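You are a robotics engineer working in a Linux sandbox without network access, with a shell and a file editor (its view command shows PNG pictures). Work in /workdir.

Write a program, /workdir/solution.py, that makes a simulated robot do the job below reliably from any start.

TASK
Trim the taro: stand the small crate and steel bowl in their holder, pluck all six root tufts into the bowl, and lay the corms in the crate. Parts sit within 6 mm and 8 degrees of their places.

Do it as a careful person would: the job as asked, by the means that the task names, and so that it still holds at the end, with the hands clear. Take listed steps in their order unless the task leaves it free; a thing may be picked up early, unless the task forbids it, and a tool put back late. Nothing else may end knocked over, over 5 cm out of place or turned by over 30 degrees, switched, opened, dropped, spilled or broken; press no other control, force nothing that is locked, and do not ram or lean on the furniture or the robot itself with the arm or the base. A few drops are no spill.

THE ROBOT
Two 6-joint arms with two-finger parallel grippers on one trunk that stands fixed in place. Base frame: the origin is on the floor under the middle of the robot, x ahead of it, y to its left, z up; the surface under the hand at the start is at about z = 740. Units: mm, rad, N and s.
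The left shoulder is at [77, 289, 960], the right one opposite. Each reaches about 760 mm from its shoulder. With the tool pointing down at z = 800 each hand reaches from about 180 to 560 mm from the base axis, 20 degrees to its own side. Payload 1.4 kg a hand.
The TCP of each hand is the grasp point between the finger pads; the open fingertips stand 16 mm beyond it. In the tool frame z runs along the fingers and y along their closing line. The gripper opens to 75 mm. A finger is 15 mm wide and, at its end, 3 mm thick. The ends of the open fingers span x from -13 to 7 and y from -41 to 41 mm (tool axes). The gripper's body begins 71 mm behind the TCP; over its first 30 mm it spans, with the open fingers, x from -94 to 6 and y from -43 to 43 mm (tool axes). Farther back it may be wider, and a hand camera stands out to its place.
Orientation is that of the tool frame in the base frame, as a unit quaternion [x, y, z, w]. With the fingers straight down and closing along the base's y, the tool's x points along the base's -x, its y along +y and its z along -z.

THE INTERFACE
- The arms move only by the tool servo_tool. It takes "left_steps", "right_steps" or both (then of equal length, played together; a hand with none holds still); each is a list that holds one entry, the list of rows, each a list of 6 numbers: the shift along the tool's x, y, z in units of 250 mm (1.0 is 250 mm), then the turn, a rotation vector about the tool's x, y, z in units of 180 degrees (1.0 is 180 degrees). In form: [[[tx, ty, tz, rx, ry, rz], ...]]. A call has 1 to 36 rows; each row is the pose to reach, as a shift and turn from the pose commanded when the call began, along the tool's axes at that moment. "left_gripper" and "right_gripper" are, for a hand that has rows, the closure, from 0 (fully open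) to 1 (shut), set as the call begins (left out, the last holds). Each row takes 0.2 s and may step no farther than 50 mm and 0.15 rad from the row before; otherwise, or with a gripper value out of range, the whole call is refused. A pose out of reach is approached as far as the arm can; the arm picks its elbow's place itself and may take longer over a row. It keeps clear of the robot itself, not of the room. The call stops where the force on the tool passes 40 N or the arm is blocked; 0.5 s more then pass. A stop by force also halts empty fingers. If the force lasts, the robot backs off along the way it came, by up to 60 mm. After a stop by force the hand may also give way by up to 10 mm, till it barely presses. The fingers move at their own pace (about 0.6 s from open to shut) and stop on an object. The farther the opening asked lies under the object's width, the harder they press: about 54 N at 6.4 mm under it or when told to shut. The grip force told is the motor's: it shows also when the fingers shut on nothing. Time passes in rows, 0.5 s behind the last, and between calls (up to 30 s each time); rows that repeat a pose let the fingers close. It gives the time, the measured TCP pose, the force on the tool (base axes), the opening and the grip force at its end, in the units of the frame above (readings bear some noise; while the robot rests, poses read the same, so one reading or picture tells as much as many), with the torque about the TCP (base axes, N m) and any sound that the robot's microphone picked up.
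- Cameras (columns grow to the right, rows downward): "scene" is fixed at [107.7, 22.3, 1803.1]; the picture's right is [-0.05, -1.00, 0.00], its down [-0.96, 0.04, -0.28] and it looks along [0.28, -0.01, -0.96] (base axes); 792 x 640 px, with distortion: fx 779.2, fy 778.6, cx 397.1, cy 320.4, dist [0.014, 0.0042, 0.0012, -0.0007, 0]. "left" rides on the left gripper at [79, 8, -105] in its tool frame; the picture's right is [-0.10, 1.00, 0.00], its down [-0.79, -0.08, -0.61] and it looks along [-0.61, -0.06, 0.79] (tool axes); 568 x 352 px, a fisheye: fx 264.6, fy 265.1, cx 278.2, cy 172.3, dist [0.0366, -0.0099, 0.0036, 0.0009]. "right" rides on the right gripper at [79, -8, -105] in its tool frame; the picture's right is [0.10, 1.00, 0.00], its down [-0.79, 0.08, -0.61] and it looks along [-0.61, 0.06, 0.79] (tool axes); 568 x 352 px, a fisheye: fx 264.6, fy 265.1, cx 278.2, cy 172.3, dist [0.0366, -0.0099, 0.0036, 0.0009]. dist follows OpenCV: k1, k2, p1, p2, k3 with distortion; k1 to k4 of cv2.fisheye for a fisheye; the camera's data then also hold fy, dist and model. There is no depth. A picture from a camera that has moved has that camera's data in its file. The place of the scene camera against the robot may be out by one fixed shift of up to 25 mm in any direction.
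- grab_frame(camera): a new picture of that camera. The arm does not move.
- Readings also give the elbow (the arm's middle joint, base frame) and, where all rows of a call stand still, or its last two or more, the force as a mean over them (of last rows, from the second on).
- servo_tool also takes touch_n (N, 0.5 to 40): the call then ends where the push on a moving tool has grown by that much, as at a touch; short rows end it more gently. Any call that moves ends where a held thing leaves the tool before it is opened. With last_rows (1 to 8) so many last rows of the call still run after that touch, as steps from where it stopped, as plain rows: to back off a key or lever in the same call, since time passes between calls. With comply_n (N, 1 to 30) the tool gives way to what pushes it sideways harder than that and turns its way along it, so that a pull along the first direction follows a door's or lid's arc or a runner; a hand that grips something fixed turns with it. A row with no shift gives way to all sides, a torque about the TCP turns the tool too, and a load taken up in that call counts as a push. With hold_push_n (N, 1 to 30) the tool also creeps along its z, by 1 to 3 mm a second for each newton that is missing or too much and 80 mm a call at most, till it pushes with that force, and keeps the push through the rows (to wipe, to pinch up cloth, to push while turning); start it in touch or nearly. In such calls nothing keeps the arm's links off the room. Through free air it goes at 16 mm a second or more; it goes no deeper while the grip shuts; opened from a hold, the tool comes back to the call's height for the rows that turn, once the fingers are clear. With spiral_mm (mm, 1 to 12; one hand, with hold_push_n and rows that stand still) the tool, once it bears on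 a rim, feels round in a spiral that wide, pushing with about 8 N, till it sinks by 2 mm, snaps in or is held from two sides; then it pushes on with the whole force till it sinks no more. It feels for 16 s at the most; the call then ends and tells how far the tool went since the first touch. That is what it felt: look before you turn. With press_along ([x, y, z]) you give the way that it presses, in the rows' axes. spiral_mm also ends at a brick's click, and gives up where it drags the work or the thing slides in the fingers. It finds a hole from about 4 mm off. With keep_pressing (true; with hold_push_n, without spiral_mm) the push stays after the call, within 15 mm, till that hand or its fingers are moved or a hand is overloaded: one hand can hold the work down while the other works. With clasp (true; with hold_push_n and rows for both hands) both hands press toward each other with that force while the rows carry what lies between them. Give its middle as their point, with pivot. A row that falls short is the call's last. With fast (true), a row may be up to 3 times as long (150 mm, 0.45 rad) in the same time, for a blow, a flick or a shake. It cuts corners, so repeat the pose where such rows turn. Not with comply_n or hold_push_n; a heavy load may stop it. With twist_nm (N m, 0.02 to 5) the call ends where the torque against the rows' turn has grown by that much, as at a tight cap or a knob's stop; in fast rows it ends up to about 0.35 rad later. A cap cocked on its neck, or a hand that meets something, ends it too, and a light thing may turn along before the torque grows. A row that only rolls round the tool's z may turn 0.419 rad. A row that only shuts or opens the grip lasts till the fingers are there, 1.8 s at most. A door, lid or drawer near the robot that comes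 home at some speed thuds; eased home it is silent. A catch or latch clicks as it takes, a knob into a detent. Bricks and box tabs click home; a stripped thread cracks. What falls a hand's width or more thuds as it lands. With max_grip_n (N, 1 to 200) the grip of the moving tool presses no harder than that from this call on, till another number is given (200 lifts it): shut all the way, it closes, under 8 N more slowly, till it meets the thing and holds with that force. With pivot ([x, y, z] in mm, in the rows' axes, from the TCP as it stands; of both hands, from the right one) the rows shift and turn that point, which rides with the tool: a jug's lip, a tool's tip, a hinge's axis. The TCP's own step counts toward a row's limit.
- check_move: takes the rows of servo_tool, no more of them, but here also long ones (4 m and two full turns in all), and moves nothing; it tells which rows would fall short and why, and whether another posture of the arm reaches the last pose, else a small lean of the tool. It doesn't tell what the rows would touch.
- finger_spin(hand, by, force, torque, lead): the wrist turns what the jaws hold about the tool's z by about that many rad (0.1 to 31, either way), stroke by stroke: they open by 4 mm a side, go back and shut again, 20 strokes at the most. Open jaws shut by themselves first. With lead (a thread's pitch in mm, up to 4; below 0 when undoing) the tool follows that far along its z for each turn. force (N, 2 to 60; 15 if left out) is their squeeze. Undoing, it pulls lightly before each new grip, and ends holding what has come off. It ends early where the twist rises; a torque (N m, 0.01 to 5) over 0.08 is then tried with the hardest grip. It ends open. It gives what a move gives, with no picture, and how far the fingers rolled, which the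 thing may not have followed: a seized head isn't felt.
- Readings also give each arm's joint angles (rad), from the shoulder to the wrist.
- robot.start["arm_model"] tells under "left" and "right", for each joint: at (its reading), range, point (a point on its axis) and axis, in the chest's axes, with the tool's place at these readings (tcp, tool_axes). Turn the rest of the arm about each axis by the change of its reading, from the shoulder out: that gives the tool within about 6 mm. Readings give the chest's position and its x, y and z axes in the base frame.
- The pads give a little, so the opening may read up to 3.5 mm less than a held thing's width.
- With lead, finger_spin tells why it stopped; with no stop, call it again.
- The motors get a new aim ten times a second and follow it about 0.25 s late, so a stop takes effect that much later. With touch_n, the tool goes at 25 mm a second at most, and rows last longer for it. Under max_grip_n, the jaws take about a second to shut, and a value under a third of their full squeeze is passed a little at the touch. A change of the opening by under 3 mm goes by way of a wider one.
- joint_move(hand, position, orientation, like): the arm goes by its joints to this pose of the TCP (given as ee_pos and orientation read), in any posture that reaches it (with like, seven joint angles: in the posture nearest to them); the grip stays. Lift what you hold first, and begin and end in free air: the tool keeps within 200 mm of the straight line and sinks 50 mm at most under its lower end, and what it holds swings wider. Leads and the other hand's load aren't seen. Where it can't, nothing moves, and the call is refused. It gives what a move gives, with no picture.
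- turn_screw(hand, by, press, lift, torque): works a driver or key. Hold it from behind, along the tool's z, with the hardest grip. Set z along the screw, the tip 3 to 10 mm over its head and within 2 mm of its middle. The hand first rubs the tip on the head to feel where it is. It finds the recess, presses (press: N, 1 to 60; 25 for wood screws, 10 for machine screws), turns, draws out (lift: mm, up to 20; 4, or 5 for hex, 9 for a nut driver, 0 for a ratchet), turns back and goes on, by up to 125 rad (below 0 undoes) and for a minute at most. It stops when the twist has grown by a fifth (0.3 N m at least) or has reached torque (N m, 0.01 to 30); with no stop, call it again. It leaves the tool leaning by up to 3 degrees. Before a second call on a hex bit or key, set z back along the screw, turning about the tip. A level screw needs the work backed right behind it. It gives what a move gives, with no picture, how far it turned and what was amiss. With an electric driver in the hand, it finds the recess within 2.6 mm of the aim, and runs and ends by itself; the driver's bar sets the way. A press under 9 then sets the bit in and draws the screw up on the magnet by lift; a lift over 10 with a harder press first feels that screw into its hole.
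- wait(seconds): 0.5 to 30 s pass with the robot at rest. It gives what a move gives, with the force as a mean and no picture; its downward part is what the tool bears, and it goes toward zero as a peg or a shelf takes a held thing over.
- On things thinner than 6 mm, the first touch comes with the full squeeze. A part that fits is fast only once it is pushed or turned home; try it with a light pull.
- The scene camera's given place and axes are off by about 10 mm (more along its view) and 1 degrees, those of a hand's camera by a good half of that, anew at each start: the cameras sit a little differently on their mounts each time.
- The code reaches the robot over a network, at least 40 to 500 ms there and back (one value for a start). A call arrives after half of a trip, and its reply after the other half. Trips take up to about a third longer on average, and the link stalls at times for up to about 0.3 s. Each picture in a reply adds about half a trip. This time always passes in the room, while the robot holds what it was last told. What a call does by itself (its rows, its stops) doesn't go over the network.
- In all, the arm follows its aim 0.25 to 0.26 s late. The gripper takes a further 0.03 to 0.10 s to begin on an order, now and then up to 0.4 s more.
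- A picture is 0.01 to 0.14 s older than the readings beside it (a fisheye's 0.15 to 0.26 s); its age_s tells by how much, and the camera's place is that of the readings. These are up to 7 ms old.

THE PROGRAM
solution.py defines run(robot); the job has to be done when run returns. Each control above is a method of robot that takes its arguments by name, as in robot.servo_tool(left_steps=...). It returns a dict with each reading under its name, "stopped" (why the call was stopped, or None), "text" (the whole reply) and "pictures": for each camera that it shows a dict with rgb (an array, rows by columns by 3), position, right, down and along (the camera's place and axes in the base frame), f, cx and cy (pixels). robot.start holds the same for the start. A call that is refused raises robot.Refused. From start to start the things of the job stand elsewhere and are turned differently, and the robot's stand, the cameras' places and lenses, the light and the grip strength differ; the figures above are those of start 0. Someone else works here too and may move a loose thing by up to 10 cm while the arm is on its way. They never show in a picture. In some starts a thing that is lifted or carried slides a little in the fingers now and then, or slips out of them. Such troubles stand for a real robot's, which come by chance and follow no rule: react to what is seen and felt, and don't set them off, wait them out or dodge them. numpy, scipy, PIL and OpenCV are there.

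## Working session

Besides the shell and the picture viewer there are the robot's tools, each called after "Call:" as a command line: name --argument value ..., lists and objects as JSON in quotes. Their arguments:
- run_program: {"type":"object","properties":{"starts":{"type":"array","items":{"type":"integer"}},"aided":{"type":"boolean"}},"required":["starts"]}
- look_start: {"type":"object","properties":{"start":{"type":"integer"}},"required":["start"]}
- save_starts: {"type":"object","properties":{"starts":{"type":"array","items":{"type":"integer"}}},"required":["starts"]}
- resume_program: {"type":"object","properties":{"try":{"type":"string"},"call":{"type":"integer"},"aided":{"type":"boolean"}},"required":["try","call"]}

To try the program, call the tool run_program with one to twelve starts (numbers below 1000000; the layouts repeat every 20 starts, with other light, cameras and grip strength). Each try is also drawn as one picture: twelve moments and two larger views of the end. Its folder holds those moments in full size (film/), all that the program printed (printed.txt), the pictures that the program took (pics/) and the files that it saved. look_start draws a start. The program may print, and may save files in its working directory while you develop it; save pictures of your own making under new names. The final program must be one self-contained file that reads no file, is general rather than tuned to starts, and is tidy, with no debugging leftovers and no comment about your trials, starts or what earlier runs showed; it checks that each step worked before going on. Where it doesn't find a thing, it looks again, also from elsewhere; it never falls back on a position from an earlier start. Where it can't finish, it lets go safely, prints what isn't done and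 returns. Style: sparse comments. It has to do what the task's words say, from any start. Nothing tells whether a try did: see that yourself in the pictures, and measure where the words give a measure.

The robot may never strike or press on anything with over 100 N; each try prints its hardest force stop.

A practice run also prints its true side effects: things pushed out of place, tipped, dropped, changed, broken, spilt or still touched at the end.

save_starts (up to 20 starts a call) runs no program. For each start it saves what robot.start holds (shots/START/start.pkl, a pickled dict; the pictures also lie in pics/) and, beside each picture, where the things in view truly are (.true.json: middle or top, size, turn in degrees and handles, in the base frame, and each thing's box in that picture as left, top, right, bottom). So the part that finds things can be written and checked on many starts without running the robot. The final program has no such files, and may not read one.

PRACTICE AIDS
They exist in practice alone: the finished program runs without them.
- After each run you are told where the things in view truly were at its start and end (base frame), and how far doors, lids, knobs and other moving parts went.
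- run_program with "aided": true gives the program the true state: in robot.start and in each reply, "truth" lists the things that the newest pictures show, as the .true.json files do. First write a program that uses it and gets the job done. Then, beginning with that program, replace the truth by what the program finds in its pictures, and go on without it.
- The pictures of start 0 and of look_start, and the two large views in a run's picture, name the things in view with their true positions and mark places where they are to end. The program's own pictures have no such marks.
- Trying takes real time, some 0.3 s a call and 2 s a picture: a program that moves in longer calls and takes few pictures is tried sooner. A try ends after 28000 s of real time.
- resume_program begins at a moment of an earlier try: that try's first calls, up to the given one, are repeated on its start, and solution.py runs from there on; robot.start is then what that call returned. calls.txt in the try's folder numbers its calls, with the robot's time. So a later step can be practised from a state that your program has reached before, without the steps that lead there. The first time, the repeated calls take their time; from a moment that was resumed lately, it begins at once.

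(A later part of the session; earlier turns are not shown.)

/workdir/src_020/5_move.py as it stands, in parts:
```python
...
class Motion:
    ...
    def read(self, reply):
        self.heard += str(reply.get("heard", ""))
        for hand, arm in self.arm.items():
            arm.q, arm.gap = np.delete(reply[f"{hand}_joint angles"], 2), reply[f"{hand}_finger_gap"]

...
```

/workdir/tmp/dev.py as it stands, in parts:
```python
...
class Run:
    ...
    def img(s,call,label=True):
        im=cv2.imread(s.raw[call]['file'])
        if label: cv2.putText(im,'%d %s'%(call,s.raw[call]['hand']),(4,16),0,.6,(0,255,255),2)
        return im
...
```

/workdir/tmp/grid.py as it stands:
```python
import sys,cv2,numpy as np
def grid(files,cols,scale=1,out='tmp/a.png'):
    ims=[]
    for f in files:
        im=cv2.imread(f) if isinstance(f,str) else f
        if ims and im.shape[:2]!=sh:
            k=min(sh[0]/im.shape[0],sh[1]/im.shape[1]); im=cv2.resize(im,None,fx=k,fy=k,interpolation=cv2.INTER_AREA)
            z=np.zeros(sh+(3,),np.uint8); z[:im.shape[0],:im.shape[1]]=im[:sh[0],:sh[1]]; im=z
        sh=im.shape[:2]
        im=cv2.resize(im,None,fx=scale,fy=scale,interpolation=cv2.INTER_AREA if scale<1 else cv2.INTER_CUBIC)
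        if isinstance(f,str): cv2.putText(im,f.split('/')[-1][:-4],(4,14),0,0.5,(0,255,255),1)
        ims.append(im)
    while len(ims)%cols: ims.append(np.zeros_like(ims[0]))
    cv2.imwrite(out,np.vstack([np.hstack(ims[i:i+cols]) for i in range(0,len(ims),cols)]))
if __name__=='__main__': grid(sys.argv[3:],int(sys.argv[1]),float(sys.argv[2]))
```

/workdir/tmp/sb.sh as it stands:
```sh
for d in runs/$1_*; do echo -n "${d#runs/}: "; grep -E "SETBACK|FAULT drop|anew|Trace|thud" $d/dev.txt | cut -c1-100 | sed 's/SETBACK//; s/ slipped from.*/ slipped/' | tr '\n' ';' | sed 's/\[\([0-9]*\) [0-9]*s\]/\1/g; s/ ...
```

Call:
run_program --starts '[309,316,329,302,312,300,301,313]'

```text
start 309: the program ran to its end; ended at 1211 s after 457 calls; force stops 0; side effects: none; picture: runs/020_start309/film.png
truly, at the start (base frame, mm): small crate middle [368.0, 500.0, 777.0], turned -67.0 degrees; steel bowl middle [360.0, -319.0, 771.0], turned -170.0 degrees; taro corm middle [206.0, 259.0, 761.0], turned -12.0 degrees; root tuft middle [207.0, 270.0, 796.0], turned -12.0 degrees; taro corm middle [227.0, 154.0, 760.0], turned 15.0 degrees; root tuft middle [229.0, 143.0, 791.0], turned 15.0 degrees; taro corm middle [250.0, 72.0, 759.0], turned 2.0 degrees; root tuft middle [249.0, 73.0, 793.0], turned 2.0 degrees; taro corm middle [281.0, -48.0, 758.0], turned -4.0 degrees; root tuft middle [273.0, -60.0, 786.0], turned -4.0 degrees; taro corm middle [204.0, -325.0, 760.0], turned -179.0 degrees; root tuft middle [208.0, -321.0, 794.0], turned -179.0 degrees; taro corm middle [231.0, -162.0, 759.0], turned 15.0 degrees; root tuft middle [227.0, -148.0, 789.0], turned 15.0 degrees; leaflet middle [656.0, 122.0, 873.0], turned -98.0 degrees
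truly, at the end (base frame, mm): small crate middle [418.0, 111.0, 781.0], turned -90.0 degrees; steel bowl middle [419.0, -96.0, 775.0], turned -159.0 degrees; taro corm middle [385.0, 109.0, 770.0], turned 33.0 degrees; root tuft middle [438.0, -68.0, 761.0], turned 51.0 degrees; taro corm middle [448.0, 43.0, 769.0], turned -108.0 degrees; root tuft middle [456.0, -98.0, 760.0], turned 19.0 degrees; taro corm middle [450.0, 114.0, 768.0], turned -98.0 degrees; root tuft middle [407.0, -90.0, 760.0], turned -25.0 degrees; taro corm middle [386.0, 44.0, 769.0], turned 87.0 degrees; root tuft middle [414.0, -56.0, 763.0], turned 46.0 degrees; taro corm middle [386.0, 175.0, 769.0], turned 125.0 degrees; root tuft middle [390.0, -119.0, 759.0], turned 176.0 degrees; taro corm middle [448.0, 178.0, 768.0], turned -94.0 degrees; root tuft middle [420.0, -124.0, 761.0], turned 99.0 degrees
Done.

start 316: the program ran to its end; ended at 1252 s after 431 calls; force stops 0; side effects: none; picture: runs/020_start316/film.png
truly, at the start (base frame, mm): small crate middle [510.0, 470.0, 777.0], turned -8.0 degrees; steel bowl middle [485.0, -331.0, 771.0], turned -168.0 degrees; taro corm middle [462.0, 268.0, 761.0], turned -41.0 degrees; root tuft middle [468.0, 277.0, 796.0], turned -41.0 degrees; taro corm middle [377.0, 154.0, 760.0], turned 15.0 degrees; root tuft middle [379.0, 143.0, 791.0], turned 15.0 degrees; taro corm middle [400.0, 72.0, 759.0], turned 2.0 degrees; root tuft middle [399.0, 73.0, 793.0], turned 2.0 degrees; taro corm middle [438.0, -18.0, 758.0], turned -21.0 degrees; root tuft middle [427.0, -27.0, 786.0], turned -21.0 degrees; taro corm middle [374.0, -94.0, 760.0], turned 2.0 degrees; root tuft middle [371.0, -98.0, 794.0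], turned 2.0 degrees; taro corm middle [401.0, -183.0, 759.0], turned 33.0 degrees; root tuft middle [393.0, -171.0, 789.0], turned 33.0 degrees
truly, at the end (base frame, mm): small crate middle [566.0, 110.0, 781.0], turned -90.0 degrees; steel bowl middle [569.0, -94.0, 775.0], turned -121.0 degrees; taro corm middle [540.0, 39.0, 773.0], turned -177.0 degrees; root tuft middle [548.0, -126.0, 763.0], turned -120.0 degrees; taro corm middle [547.0, 108.0, 769.0], turned 108.0 degrees; root tuft middle [545.0, -70.0, 760.0], turned 4.0 degrees; taro corm middle [540.0, 177.0, 768.0], turned -157.0 degrees; root tuft middle [577.0, -80.0, 760.0], turned -59.0 degrees; taro corm middle [612.0, 115.0, 768.0], turned 143.0 degrees; root tuft middle [603.0, -87.0, 759.0], turned -53.0 degrees; taro corm middle [596.0, 179.0, 769.0], turned 79.0 degrees; root tuft middle [585.0, -122.0, 759.0], turned 112.0 degrees; taro corm middle [597.0, 43.0, 768.0], turned -4.0 degrees; root tuft middle [555.0, -96.0, 764.0], turned 27.0 degrees
Done.

start 329: the program ran to its end; ended at 1045 s after 412 calls; force stops 0; side effects: none; picture: runs/020_start329/film.png
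truly, at the start (base frame, mm): small crate middle [368.0, 500.0, 777.0], turned -67.0 degrees; steel bowl middle [360.0, -319.0, 771.0], turned -170.0 degrees; taro corm middle [206.0, 259.0, 761.0], turned -12.0 degrees; root tuft middle [207.0, 270.0, 796.0], turned -12.0 degrees; taro corm middle [227.0, 154.0, 760.0], turned 15.0 degrees; root tuft middle [229.0, 143.0, 791.0], turned 15.0 degrees; taro corm middle [250.0, 72.0, 759.0], turned 2.0 degrees; root tuft middle [249.0, 73.0, 793.0], turned 2.0 degrees; taro corm middle [281.0, -48.0, 758.0], turned -4.0 degrees; root tuft middle [273.0, -60.0, 786.0], turned -4.0 degrees; taro corm middle [204.0, -325.0, 760.0], turned -179.0 degrees; root tuft middle [208.0, -321.0, 794.0], turned -179.0 degrees; taro corm middle [231.0, -162.0, 759.0], turned 15.0 degrees; root tuft middle [227.0, -148.0, 789.0], turned 15.0 degrees; leaflet middle [656.0, 122.0, 873.0], turned -98.0 degrees
truly, at the end (base frame, mm): small crate middle [421.0, 107.0, 781.0], turned -90.0 degrees; steel bowl middle [419.0, -96.0, 775.0], turned -159.0 degrees; taro corm middle [389.0, 108.0, 770.0], turned -78.0 degrees; root tuft middle [424.0, -105.0, 760.0], turned 166.0 degrees; taro corm middle [390.0, 172.0, 769.0], turned 97.0 degrees; root tuft middle [448.0, -109.0, 760.0], turned -43.0 degrees; taro corm middle [451.0, 174.0, 768.0], turned -91.0 degrees; root tuft middle [395.0, -110.0, 761.0], turned 40.0 degrees; taro corm middle [453.0, 36.0, 769.0], turned -36.0 degrees; root tuft middle [440.0, -68.0, 760.0], turned 28.0 degrees; taro corm middle [386.0, 36.0, 769.0], turned -89.0 degrees; root tuft middle [399.0, -57.0, 771.0], turned -33.0 degrees; taro corm middle [453.0, 109.0, 768.0], turned -79.0 degrees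; root tuft middle [409.0, -82.0, 760.0], turned 160.0 degrees
Done.

start 302: the program ran to its end; ended at 980 s after 399 calls; force stops 0; side effects: none; picture: runs/020_start302/film.png
truly, at the start (base frame, mm): small crate middle [545.0, 363.0, 777.0], turned -12.0 degrees; steel bowl middle [480.0, -404.0, 771.0], turned 130.0 degrees; taro corm middle [320.0, 213.0, 761.0], turned -30.0 degrees; root tuft middle [324.0, 223.0, 796.0], turned -30.0 degrees; taro corm middle [327.0, 104.0, 760.0], turned 15.0 degrees; root tuft middle [329.0, 93.0, 791.0], turned 15.0 degrees; taro corm middle [350.0, 22.0, 759.0], turned 2.0 degrees; root tuft middle [349.0, 23.0, 793.0], turned 2.0 degrees; taro corm middle [391.0, -65.0, 758.0], turned -10.0 degrees; root tuft middle [382.0, -76.0, 786.0], turned -10.0 degrees; taro corm middle [339.0, -136.0, 760.0], turned -4.0 degrees; root tuft middle [335.0, -140.0, 794.0], turned -4.0 degrees; taro corm middle [366.0, -230.0, 759.0], turned 6.0 degrees; root tuft middle [365.0, -215.0, 789.0], turned 6.0 degrees
truly, at the end (base frame, mm): small crate middle [516.0, 61.0, 781.0], turned -90.0 degrees; steel bowl middle [518.0, -145.0, 775.0], turned 178.0 degrees; taro corm middle [552.0, 124.0, 770.0], turned 94.0 degrees; root tuft middle [508.0, -163.0, 760.0], turned -27.0 degrees; taro corm middle [550.0, -5.0, 769.0], turned -68.0 degrees; root tuft middle [516.0, -114.0, 760.0], turned 72.0 degrees; taro corm middle [494.0, 52.0, 769.0], turned 80.0 degrees; root tuft middle [554.0, -148.0, 761.0], turned 2.0 degrees; taro corm middle [558.0, 58.0, 768.0], turned 76.0 degrees; root tuft middle [488.0, -143.0, 760.0], turned 13.0 degrees; taro corm middle [484.0, 125.0, 769.0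], turned -78.0 degrees; root tuft middle [535.0, -175.0, 760.0], turned -69.0 degrees; taro corm middle [493.0, -11.0, 768.0], turned 179.0 degrees; root tuft middle [544.0, -120.0, 761.0], turned 31.0 degrees
Done.

start 312: the program ran to its end; ended at 969 s after 404 calls; force stops 0; side effects: none; picture: runs/020_start312/film.png
truly, at the start (base frame, mm): small crate middle [481.0, 358.0, 777.0], turned 42.0 degrees; steel bowl middle [432.0, -458.0, 771.0], turned 22.0 degrees; taro corm middle [500.0, 162.0, 761.0], turned 24.0 degrees; root tuft middle [494.0, 172.0, 796.0], turned 24.0 degrees; taro corm middle [377.0, 54.0, 760.0], turned 15.0 degrees; root tuft middle [379.0, 43.0, 791.0], turned 15.0 degrees; taro corm middle [400.0, -28.0, 759.0], turned 2.0 degrees; root tuft middle [399.0, -27.0, 793.0], turned 2.0 degrees; taro corm middle [403.0, -119.0, 758.0], turned -48.0 degrees; root tuft middle [389.0, -122.0, 786.0], turned -48.0 degrees; taro corm middle [541.0, -292.0, 760.0], turned 136.0 degrees; root tuft middle [547.0, -292.0, 794.0], turned 136.0 degrees; taro corm middle [435.0, -308.0, 759.0], turned 0.0 degrees; root tuft middle [435.0, -294.0, 789.0], turned 0.0 degrees
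truly, at the end (base frame, mm): small crate middle [567.0, 7.0, 781.0], turned -90.0 degrees; steel bowl middle [569.0, -195.0, 775.0], turned 88.0 degrees; taro corm middle [601.0, 83.0, 770.0], turned -104.0 degrees; root tuft middle [536.0, -180.0, 761.0], turned -25.0 degrees; taro corm middle [543.0, -62.0, 769.0], turned -176.0 degrees; root tuft middle [605.0, -193.0, 760.0], turned -24.0 degrees; taro corm middle [544.0, 75.0, 769.0], turned 173.0 degrees; root tuft middle [580.0, -157.0, 764.0], turned 69.0 degrees; taro corm middle [599.0, -52.0, 768.0], turned 127.0 degrees; root tuft middle [548.0, -219.0, 759.0], turned -88.0 degrees; taro corm middle [540.0, 7.0, 769.0], turned -162.0 degrees; root tuft middle [591.0, -221.0, 760.0], turned -157.0 degrees; taro corm middle [600.0, 3.0, 768.0], turned 112.0 degrees; root tuft middle [562.0, -191.0, 760.0], turned 78.0 degrees
Done.

start 300: the program ran to its end; ended at 1030 s after 402 calls; force stops 0; side effects: none; picture: runs/020_start300/film.png
truly, at the start (base frame, mm): small crate middle [506.0, 299.0, 777.0], turned -102.0 degrees; steel bowl middle [521.0, -358.0, 771.0], turned 123.0 degrees; taro corm middle [332.0, 169.0, 761.0], turned -31.0 degrees; root tuft middle [337.0, 179.0, 796.0], turned -31.0 degrees; taro corm middle [327.0, 54.0, 760.0], turned 15.0 degrees; root tuft middle [329.0, 43.0, 791.0], turned 15.0 degrees; taro corm middle [350.0, -28.0, 759.0], turned 2.0 degrees; root tuft middle [349.0, -27.0, 793.0], turned 2.0 degrees; taro corm middle [349.0, -110.0, 758.0], turned 5.0 degrees; root tuft middle [343.0, -122.0, 786.0], turned 5.0 degrees; taro corm middle [305.0, -191.0, 760.0], turned -175.0 degrees; root tuft middle [308.0, -186.0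, 794.0], turned -175.0 degrees; taro corm middle [340.0, -282.0, 759.0], turned 47.0 degrees; root tuft middle [329.0, -273.0, 789.0], turned 47.0 degrees
truly, at the end (base frame, mm): small crate middle [516.0, 9.0, 781.0], turned -90.0 degrees; steel bowl middle [519.0, -194.0, 775.0], turned 161.0 degrees; taro corm middle [543.0, -51.0, 769.0], turned -72.0 degrees; root tuft middle [510.0, -173.0, 760.0], turned -150.0 degrees; taro corm middle [489.0, -62.0, 769.0], turned -9.0 degrees; root tuft middle [548.0, -215.0, 760.0], turned -39.0 degrees; taro corm middle [490.0, 66.0, 768.0], turned 64.0 degrees; root tuft middle [539.0, -163.0, 761.0], turned 75.0 degrees; taro corm middle [551.0, 76.0, 768.0], turned -91.0 degrees; root tuft middle [502.0, -203.0, 760.0], turned 18.0 degrees; taro corm middle [495.0, 8.0, 769.0], turned 21.0 degrees; root tuft middle [524.0, -226.0, 760.0], turned -88.0 degrees; taro corm middle [549.0, 6.0, 768.0], turned 114.0 degrees; root tuft middle [538.0, -188.0, 760.0], turned 95.0 degrees
Done.

start 301: the program ran to its end; ended at 1005 s after 417 calls; force stops 0; side effects: none; picture: runs/020_start301/film.png
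truly, at the start (base frame, mm): small crate middle [526.0, 324.0, 777.0], turned 93.0 degrees; steel bowl middle [644.0, -346.0, 771.0], turned -33.0 degrees; taro corm middle [404.0, 132.0, 761.0], turned -3.0 degrees; root tuft middle [403.0, 143.0, 796.0], turned -3.0 degrees; taro corm middle [377.0, 54.0, 760.0], turned 15.0 degrees; root tuft middle [379.0, 43.0, 791.0], turned 15.0 degrees; taro corm middle [400.0, -28.0, 759.0], turned 2.0 degrees; root tuft middle [399.0, -27.0, 793.0], turned 2.0 degrees; taro corm middle [403.0, -161.0, 758.0], turned -61.0 degrees; root tuft middle [389.0, -161.0, 786.0], turned -61.0 degrees; taro corm middle [388.0, -414.0, 760.0], turned 40.0 degrees; root tuft middle [388.0, -420.0, 794.0], turned 40.0 degrees; taro corm middle [431.0, -320.0, 759.0], turned -3.0 degrees; root tuft middle [432.0, -306.0, 789.0], turned -3.0 degrees
truly, at the end (base frame, mm): small crate middle [567.0, 7.0, 781.0], turned 90.0 degrees; steel bowl middle [569.0, -195.0, 775.0], turned -23.0 degrees; taro corm middle [541.0, 4.0, 773.0], turned 175.0 degrees; root tuft middle [531.0, -194.0, 761.0], turned -13.0 degrees; taro corm middle [540.0, 78.0, 769.0], turned -168.0 degrees; root tuft middle [604.0, -206.0, 760.0], turned -25.0 degrees; taro corm middle [544.0, -62.0, 768.0], turned 148.0 degrees; root tuft middle [587.0, -165.0, 761.0], turned 53.0 degrees; taro corm middle [597.0, 74.0, 768.0], turned -73.0 degrees; root tuft middle [557.0, -208.0, 759.0], turned 163.0 degrees; taro corm middle [599.0, -53.0, 769.0], turned -85.0 degrees; root tuft middle [580.0, -231.0, 760.0], turned 31.0 degrees; taro corm middle [599.0, 9.0, 769.0], turned -92.0 degrees; root tuft middle [564.0, -159.0, 761.0], turned -30.0 degrees
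Done.

start 313: the program ran to its end; ended at 1096 s after 426 calls; force stops 0; side effects: none; picture: runs/020_start313/film.png
truly, at the start (base frame, mm): small crate middle [487.0, 381.0, 777.0], turned 115.0 degrees; steel bowl middle [502.0, -532.0, 771.0], turned -103.0 degrees; taro corm middle [470.0, 156.0, 761.0], turned -4.0 degrees; root tuft middle [469.0, 167.0, 796.0], turned -4.0 degrees; taro corm middle [327.0, 54.0, 760.0], turned 15.0 degrees; root tuft middle [329.0, 43.0, 791.0], turned 15.0 degrees; taro corm middle [350.0, -28.0, 759.0], turned 2.0 degrees; root tuft middle [349.0, -27.0, 793.0], turned 2.0 degrees; taro corm middle [402.0, -215.0, 758.0], turned 0.0 degrees; root tuft middle [395.0, -227.0, 786.0], turned 0.0 degrees; taro corm middle [510.0, -326.0, 760.0], turned 21.0 degrees; root tuft middle [508.0, -331.0, 794.0], turned 21.0 degrees; taro corm middle [322.0, -305.0, 759.0], turned 17.0 degrees; root tuft middle [318.0, -291.0, 789.0], turned 17.0 degrees
truly, at the end (base frame, mm): small crate middle [516.0, 10.0, 781.0], turned 90.0 degrees; steel bowl middle [519.0, -196.0, 775.0], turned -63.0 degrees; taro corm middle [482.0, 11.0, 771.0], turned -99.0 degrees; root tuft middle [514.0, -205.0, 761.0], turned -119.0 degrees; taro corm middle [484.0, 77.0, 769.0], turned -78.0 degrees; root tuft middle [499.0, -173.0, 760.0], turned 97.0 degrees; taro corm middle [484.0, -61.0, 769.0], turned 87.0 degrees; root tuft middle [555.0, -194.0, 761.0], turned 5.0 degrees; taro corm middle [551.0, -57.0, 769.0], turned -101.0 degrees; root tuft middle [535.0, -162.0, 760.0], turned 24.0 degrees; taro corm middle [544.0, 9.0, 769.0], turned -76.0 degrees; root tuft middle [488.0, -214.0, 760.0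], turned -1.0 degrees; taro corm middle [547.0, 84.0, 768.0], turned -112.0 degrees; root tuft middle [534.0, -228.0, 761.0], turned -51.0 degrees
Done.
```

```bash
cd /workdir && bash tmp/sb.sh 020; cat tmp/q209b.py | head -30
```

```text
020_start300: 
020_start301: 
020_start302: 
020_start309: 52 the crate has shifted in the fingers;
020_start312: 
020_start313: 44 the crate is not where it was;
020_start316: 
020_start329: 
exec(open('/workdir/tmp/dev.py').read())
import re
def arms(r,rep):
    out={}
    for h in SIDE:
        q=np.delete(rep[h+'_joint angles'],2); T=r.cal.tool(h,(q,0*q,gravity_torque(h,q)))
        out[h]=arm_spheres(h,ik(h,T)[0],gripper_spheres(h,rep[h+'_finger_gap']))
    (a,ra),(b,rb)=out.values(); d=cdist(a,b)-ra[:,None]-rb; i,j=np.unravel_index(d.argmin(),d.shape)
    return d.min(),i,j
r=Run('019_start209')
for i in (354,355,356,357,358,360,362,363,364): print(i,arms(r,r.log[i-1][2]))
for d in sorted(glob.glob('runs/01[4579]_start*')):
    r=Run(d[5:]); txt=open(d+'/dev.txt').read()
    calls=[int(a) for a in re.findall(r'\[(\d+) \d+s\]   tuft dropped',txt)]
    print(d[5:],[int(arms(r,r.log[c-3][2])[0]) for c in calls],'meet',[int(arms(r,r.log[int(c)-1][2])[0]) for c in re.findall(r'\[(\d+) \d+s\]   shut left corm',txt)[:6]])
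```

```bash
cd /workdir && awk -F'[][ ]' '$2>=40 && $2<=75' runs/020_start309/dev.txt | cut -c1-200 | head -50; echo; awk -F'[][ ]' '$2>=38 && $2<=52' runs/020_start313/dev.txt | cut -c1-200 | head -20; sed -e "s#runs/01\[4579\]_start\*#runs/020_start*#" -e '/019_start209/d' -e '/^for i in (354/d' tmp/q209b.py > tmp/clr.py; python tmp/clr.py
```

```text
[40 106s] fingers left 0.54 [-1.26 -7.86 -1.7 ]
[40 106s] fingers right 0.66 [ 3.57 -1.21  8.33]
[40 106s] learnt share 0.95 [array([-0.18,  1.2 , -0.77]), array([ 1.11,  1.66, -1.16])]
[40 106s]   vessel crate share 0.96 [349.86 502.07 737.43]
[40 106s]   vessel bowl share 0.98 [ 348.22 -315.95  739.81]
[40 106s] survey [('crate', [350.0, 502.0, 737.0], False, 0), ('bowl', [348.0, -316.0, 740.0], False, 0), ('corm', [195.0, -325.0, 760.0], True, False), ('corm', [213.0, 155.0, 760.0], True, False), (
[40 106s] SEAT crate
[40 106s]   wall grip crate cost 2.1 True lean 0
[42 122s]   refit crate 1 share 0.97 [ 1.62  0.73 -0.5 ]
[42 122s]   wall grip crate cost 2.1 True lean 0
[44 128s]   refit crate 1 share 0.99 [-0.81  0.1   1.88]
[44 128s]   refit crate 2 share 0.93 [-0.39 -0.69  1.13]
[46 132s]     settle 1.9 -> 1.1 in 1
[47 134s]   shut left crate 5.6
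[49 141s]     settle 1.6 -> 1.8 in 0
[52 145s]   hover share 0.22 change [-0.25  6.89 -3.95 -0.4   1.35  0.77] off [-2.47  5.43 -3.91 -0.46  1.15  0.77]
[52 145s] SETBACK the crate has shifted in the fingers
[55 157s]   way [0. 0. 0.] [ 3.75 -1.87 17.21 -0.09 -0.73 -0.16]
[56 159s]   down [ 2.29 -3.19 16.45 -0.02 -0.73 -0.41]
[71 190s]   vessel crate share 0.88 [380.4  435.03 737.73]
[71 190s]   vessel bowl share 0.97 [ 348.26 -315.53  739.29]
[71 190s] survey [('crate', [380.0, 435.0, 738.0], False, 0), ('bowl', [348.0, -316.0, 739.0], False, 0), ('corm', [194.0, -325.0, 759.0], True, False), ('corm', [194.0, 259.0, 759.0], True, False), (
[71 190s] SEAT crate
[71 190s]   wall grip crate cost 2.2 True lean 0
[73 197s]   refit crate 1 share 0.98 [ 1.63  0.42 -0.3 ]
[73 197s]   wall grip crate cost 2.1 True lean 0
[75 201s]   refit crate 1 share 1.00 [-1.36 -0.71  0.52]
[75 201s]   refit crate 2 share 0.86 [ 0.06 -0.17 -0.31]

[40 96s] fingers left 0.62 [-2.99 -3.92 -6.73]
[40 96s] fingers right 0.66 [0.65 2.07 4.59]
[40 96s] learnt share 0.86 [array([-0.53,  0.66, -0.67]), array([-0.99,  0.62, -0.4 ])]
[40 96s]   vessel crate share 0.96 [473.34 382.34 739.34]
[40 96s]   vessel bowl share 0.89 [ 493.31 -530.69  739.83]
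[40 96s] survey [('crate', [473.0, 382.0, 739.0], False, 0), ('bowl', [493.0, -531.0, 740.0], False, 0), ('corm', [317.0, 54.0, 760.0], True, False), ('corm', [500.0, -323.0, 759.0], True, False), ('c
[40 96s] SEAT crate
[40 96s]   wall grip crate cost 2.2 True lean 12
[42 114s]   refit crate 1 share 0.99 [ 1.19  0.   -1.12]
[42 114s]   wall grip crate cost 2.2 True lean 12
[44 119s]   refit crate 1 share 0.11 [-1.34 -9.3   0.06]
[44 119s] SETBACK the crate is not where it was
020_start300 [234, 102, 275, 196, 248, 267] meet [6, 4, 10, 15, 9, 3]
020_start301 [266, 173, 281, 136, 503, 97] meet [10, 3, 14, 2, 6, 7]
020_start302 [478, 472, 110, 461, 122, 236] meet [8, 3, 6, 6, 17, 5]
020_start309 [133, 416, 395, 401, 419, 416] meet [6, 11, 4, 8, 481, 16]
020_start312 [130, 150, 211, 170, 231, 283] meet [9, 3, 5, 4, 8, 3]
020_start313 [151, 476, 288, 141, 82, 160] meet [3, 5, 12, 5, 9, 8]
020_start316 [476, 459, 463, 465, 476, 463] meet [4, 8, 3, 2, 11, 503]
020_start329 [420, 416, 370, 386, 402, 386] meet [8, 14, 8, 9, 479, 10]
```

```bash
cd /workdir && sed -n 47,60p runs/020_start309/calls.txt | cut -c1-260; ls runs/020_start309/ runs/020_start309/pics | head -60; cat tmp/dev.py
```

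```text
47 133.6 s servo_tool
48 135.5 s servo_tool
49 141.3 s servo_tool
50 145.2 s servo_tool
51 145.5 s grab_frame
52 146.1 s grab_frame
53 149.7 s servo_tool
54 155.1 s servo_tool
55 157.1 s servo_tool
56 159.1 s servo_tool
57 160.4 s servo_tool
58 163.2 s servo_tool
59 166.5 s servo_tool
60 170.6 s servo_tool
runs/020_start309/:
calls.txt
dev.txt
film
film.png
log.pkl
pics
printed.txt
solution.py

runs/020_start309/pics:
000_left.json
000_left.png
000_right.json
000_right.png
000_scene.json
000_scene.png
005_left.json
005_left.png
007_left.json
007_left.png
010_left.json
010_left.png
012_right.json
012_right.png
015_right.json
015_right.png
018_right.json
018_right.png
021_left.json
021_left.png
024_left.json
024_left.png
026_left.json
026_left.png
029_left.json
029_left.png
032_left.json
032_left.png
035_left.json
035_left.png
040_right.json
040_right.png
042_right.json
042_right.png
045_right.json
045_right.png
048_right.json
048_right.png
051_right.json
051_right.png
053_right.json
053_right.png
058_left.json
058_left.png
060_left.json
060_left.png
069_right.json
069_right.png
070_left.json
import pickle,sys,json,glob,time,os
for f in sorted(glob.glob('/workdir/src/[1-8]_*.py')): exec(compile(open(f).read(),f,'exec'))
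sys.path.insert(0,'/workdir/tmp')
from grid import grid
np.set_printoptions(precision=3,suppress=True,linewidth=200)
class Run:
    def __init__(s,run):
        s.dir=run=run if '/' in run else '/workdir/runs/'+run; s.D=D=pickle.load(open(run+'/log.pkl','rb')); s.log=D['log']
        s.cal=Calibration(); vars(s.cal).update(D['cal'])
        files=sorted((f for f in glob.glob(run+'/pics/*.png') if 'scene' not in f and '/000_' not in f),key=lambda f:int(os.path.basename(f).split('_')[0]))
        s.raw={d['call']:dict(d,file=f) for d,f in zip(D['views'],files)}; s.calls=list(s.raw)
        t0=D['start'].get('truth')
        if t0:
            c=[t['centre'] for t in t0 if t['name']=='taro corm' and t['size'][0]==65]
            if c: s.W=s.cal.holder()@inv(shift(c[0][0]+170,c[0][1]-42,740))
    def view(s,call,remask=False):
        d=s.raw[call]; rgb=cv2.imread(d['file'])[:,:,::-1]
        v=View(dict(rgb=rgb,f=d['f'][0],fy=d['f'][1],cx=d['c'][0],cy=d['c'][1],dist=d['k']),d['hand'],d['posture'],d['gap'],s.cal.gain[d['hand']])
        for k in('T','beside','call','truth','tool'): setattr(v,k,d[k])
        v.clear=np.unpackbits(d['clear'])[:v.grey.size].reshape(v.grey.shape).astype(np.float32)
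        if remask: v.mask_robot(s.cal.mount[v.hand],*v.beside)
        return v
    def img(s,call,label=True):
        im=cv2.imread(s.raw[call]['file'])
        if label: cv2.putText(im,'%d %s'%(call,s.raw[call]['hand']),(4,16),0,.6,(0,255,255),2)
        return im
    def truth(s,v,name): return [dict(t,p=apply(s.W,t['centre']),a=np.radians(t['yaw'])+heading(s.W)) for t in v.truth if t['name']==name]
def dot(im,uv,c=(0,0,255),r=2):
    for u in np.atleast_2d(uv):
        if np.abs(u).max()<5000: cv2.circle(im,(int(round(u[0]*16)),int(round(u[1]*16))),int(r*16),c,1 if r>2 else -1,cv2.LINE_AA,4)
```

View /workdir/runs/020_start309/film.png

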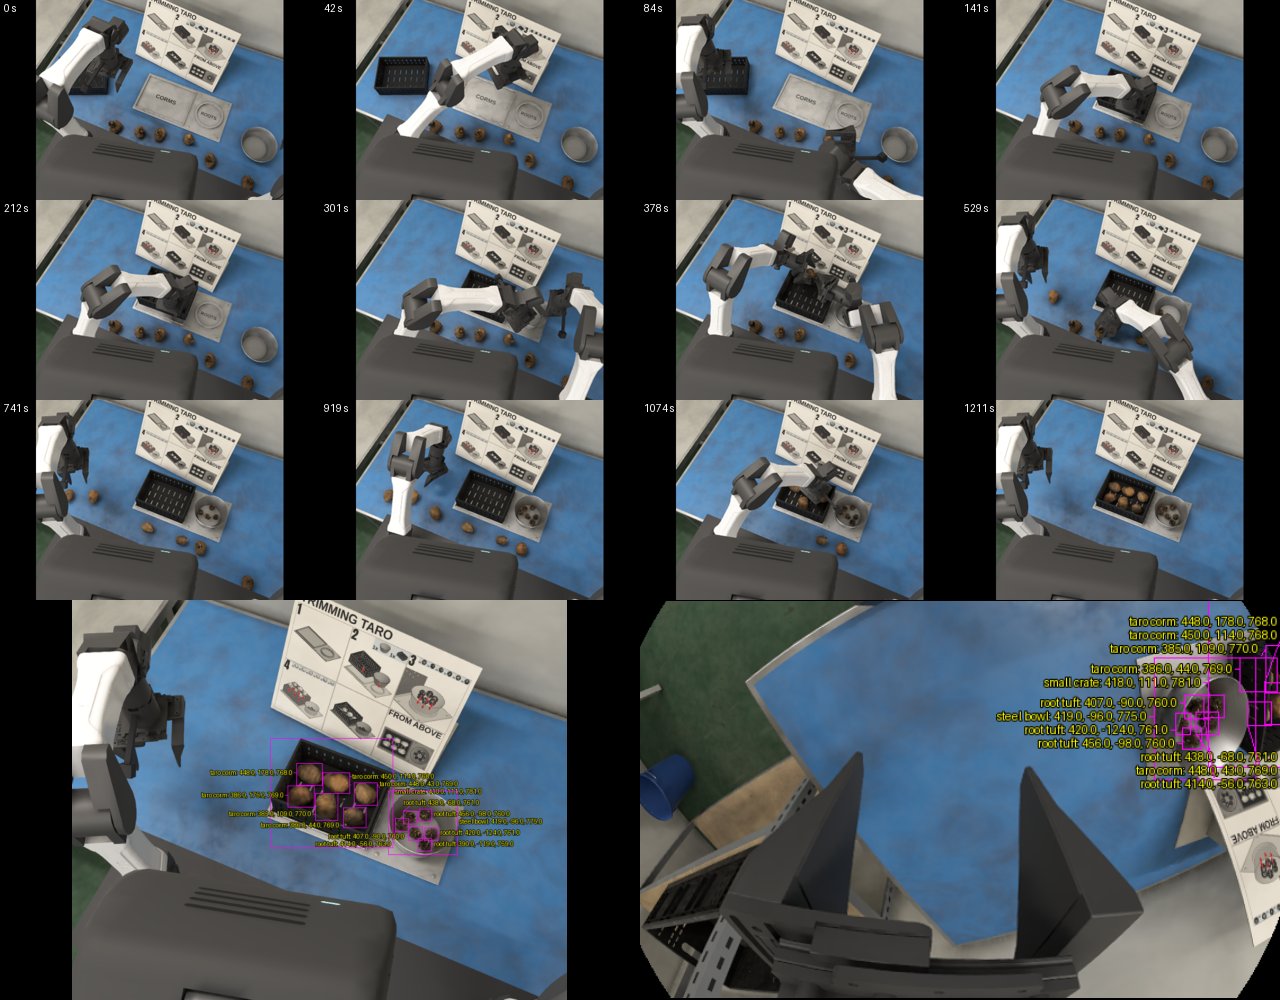

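```bash
cd /workdir && cat > tmp/q309.py <<'E'
exec(open('/workdir/tmp/dev.py').read())
r=Run('020_start309')
for i in range(46,60):
    n,a,rep=r.log[i-1]
    if 'left_ee_pos' in rep: print(i,n,rep['left_ee_pos'],rep['left_ft_force'],rep['left_torque'],rep['left_finger_gap'],rep.get('heard'),rep.get('stopped'))
    else: print(i,n)
print([c for c in r.calls if 40<c<75])
ims=[r.img(c) for c in r.calls if 43<c<66][:6]
cv2.imwrite('tmp/a.png',grid(ims,2))
E
python tmp/q309.py; cat tmp/grid.py
```

```text
46 servo_tool [297.2, 481.6, 801.3] [1.2, -0.1, 2.2] [0.04, 0.03, 0.01] 36.0 None None
47 servo_tool [297.2, 481.3, 800.3] [-0.2, -0.4, 1.7] [0.02, -0.03, 0.08] 5.6 None None
48 servo_tool [299.1, 481.4, 822.2] [-0.4, 0.8, -4.0] [-0.06, 0.08, 0.0] 5.6 None None
49 servo_tool [341.0, 90.5, 834.5] [-0.8, 1.3, 0.3] [0.12, 0.07, 0.05] 5.6 None None
50 servo_tool [340.7, 90.4, 834.4] [0.6, -0.6, 0.6] [0.06, 0.13, -0.02] 5.6 None None
51 grab_frame
52 grab_frame
53 servo_tool [340.7, 90.5, 834.1] [0.1, 0.4, 0.4] [0.09, 0.02, 0.0] 5.6 None None
54 servo_tool [360.8, 367.7, 819.8] [-3.3, -0.9, -1.4] [-0.15, 0.08, 0.04] 5.6 None None
55 servo_tool [362.2, 369.8, 816.4] [0.9, -0.8, 11.3] [-0.27, 0.27, 0.01] 5.6 None None
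56 servo_tool [362.4, 367.2, 815.7] [2.9, 1.0, 17.1] [-0.29, 0.3, -0.05] 5.6 None None
57 servo_tool [355.7, 366.4, 794.6] [1.2, -0.5, 0.3] [0.06, 0.04, 0.0] 25.7 None None
58 servo_tool [362.2, 365.6, 860.8] [0.0, 0.4, -1.2] [-0.05, -0.04, -0.02] 25.7 None None
59 servo_tool [263.8, 412.3, 984.9] [0.8, 0.7, -1.4] [0.01, 0.01, -0.06] 25.7 None None
[42, 44, 51, 52, 61, 63, 65, 67, 69, 71, 73]
import sys,cv2,numpy as np
def grid(files,cols,scale=1,out='tmp/a.png'):
    ims=[]
    for f in files:
        im=cv2.imread(f) if isinstance(f,str) else f
        if ims and im.shape[:2]!=sh:
            k=min(sh[0]/im.shape[0],sh[1]/im.shape[1]); im=cv2.resize(im,None,fx=k,fy=k,interpolation=cv2.INTER_AREA)
            z=np.zeros(sh+(3,),np.uint8); z[:im.shape[0],:im.shape[1]]=im[:sh[0],:sh[1]]; im=z
        sh=im.shape[:2]
        im=cv2.resize(im,None,fx=scale,fy=scale,interpolation=cv2.INTER_AREA if scale<1 else cv2.INTER_CUBIC)
        if isinstance(f,str): cv2.putText(im,f.split('/')[-1][:-4],(4,14),0,0.5,(0,255,255),1)
        ims.append(im)
    while len(ims)%cols: ims.append(np.zeros_like(ims[0]))
    cv2.imwrite(out,np.vstack([np.hstack(ims[i:i+cols]) for i in range(0,len(ims),cols)]))
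if __name__=='__main__': grid(sys.argv[3:],int(sys.argv[1]),float(sys.argv[2]))Traceback (most recent call last):
  File "/workdir/tmp/q309.py", line 9, in <module>
    cv2.imwrite('tmp/a.png',grid(ims,2))
    ~~~~~~~~~~~^^^^^^^^^^^^^^^^^^^^^^^^^
cv2.error: OpenCV(4.12.0) /io/opencv/modules/imgcodecs/src/loadsave.cpp:1146: error: (-215:Assertion failed) !_img.empty() in function 'imwrite'
```

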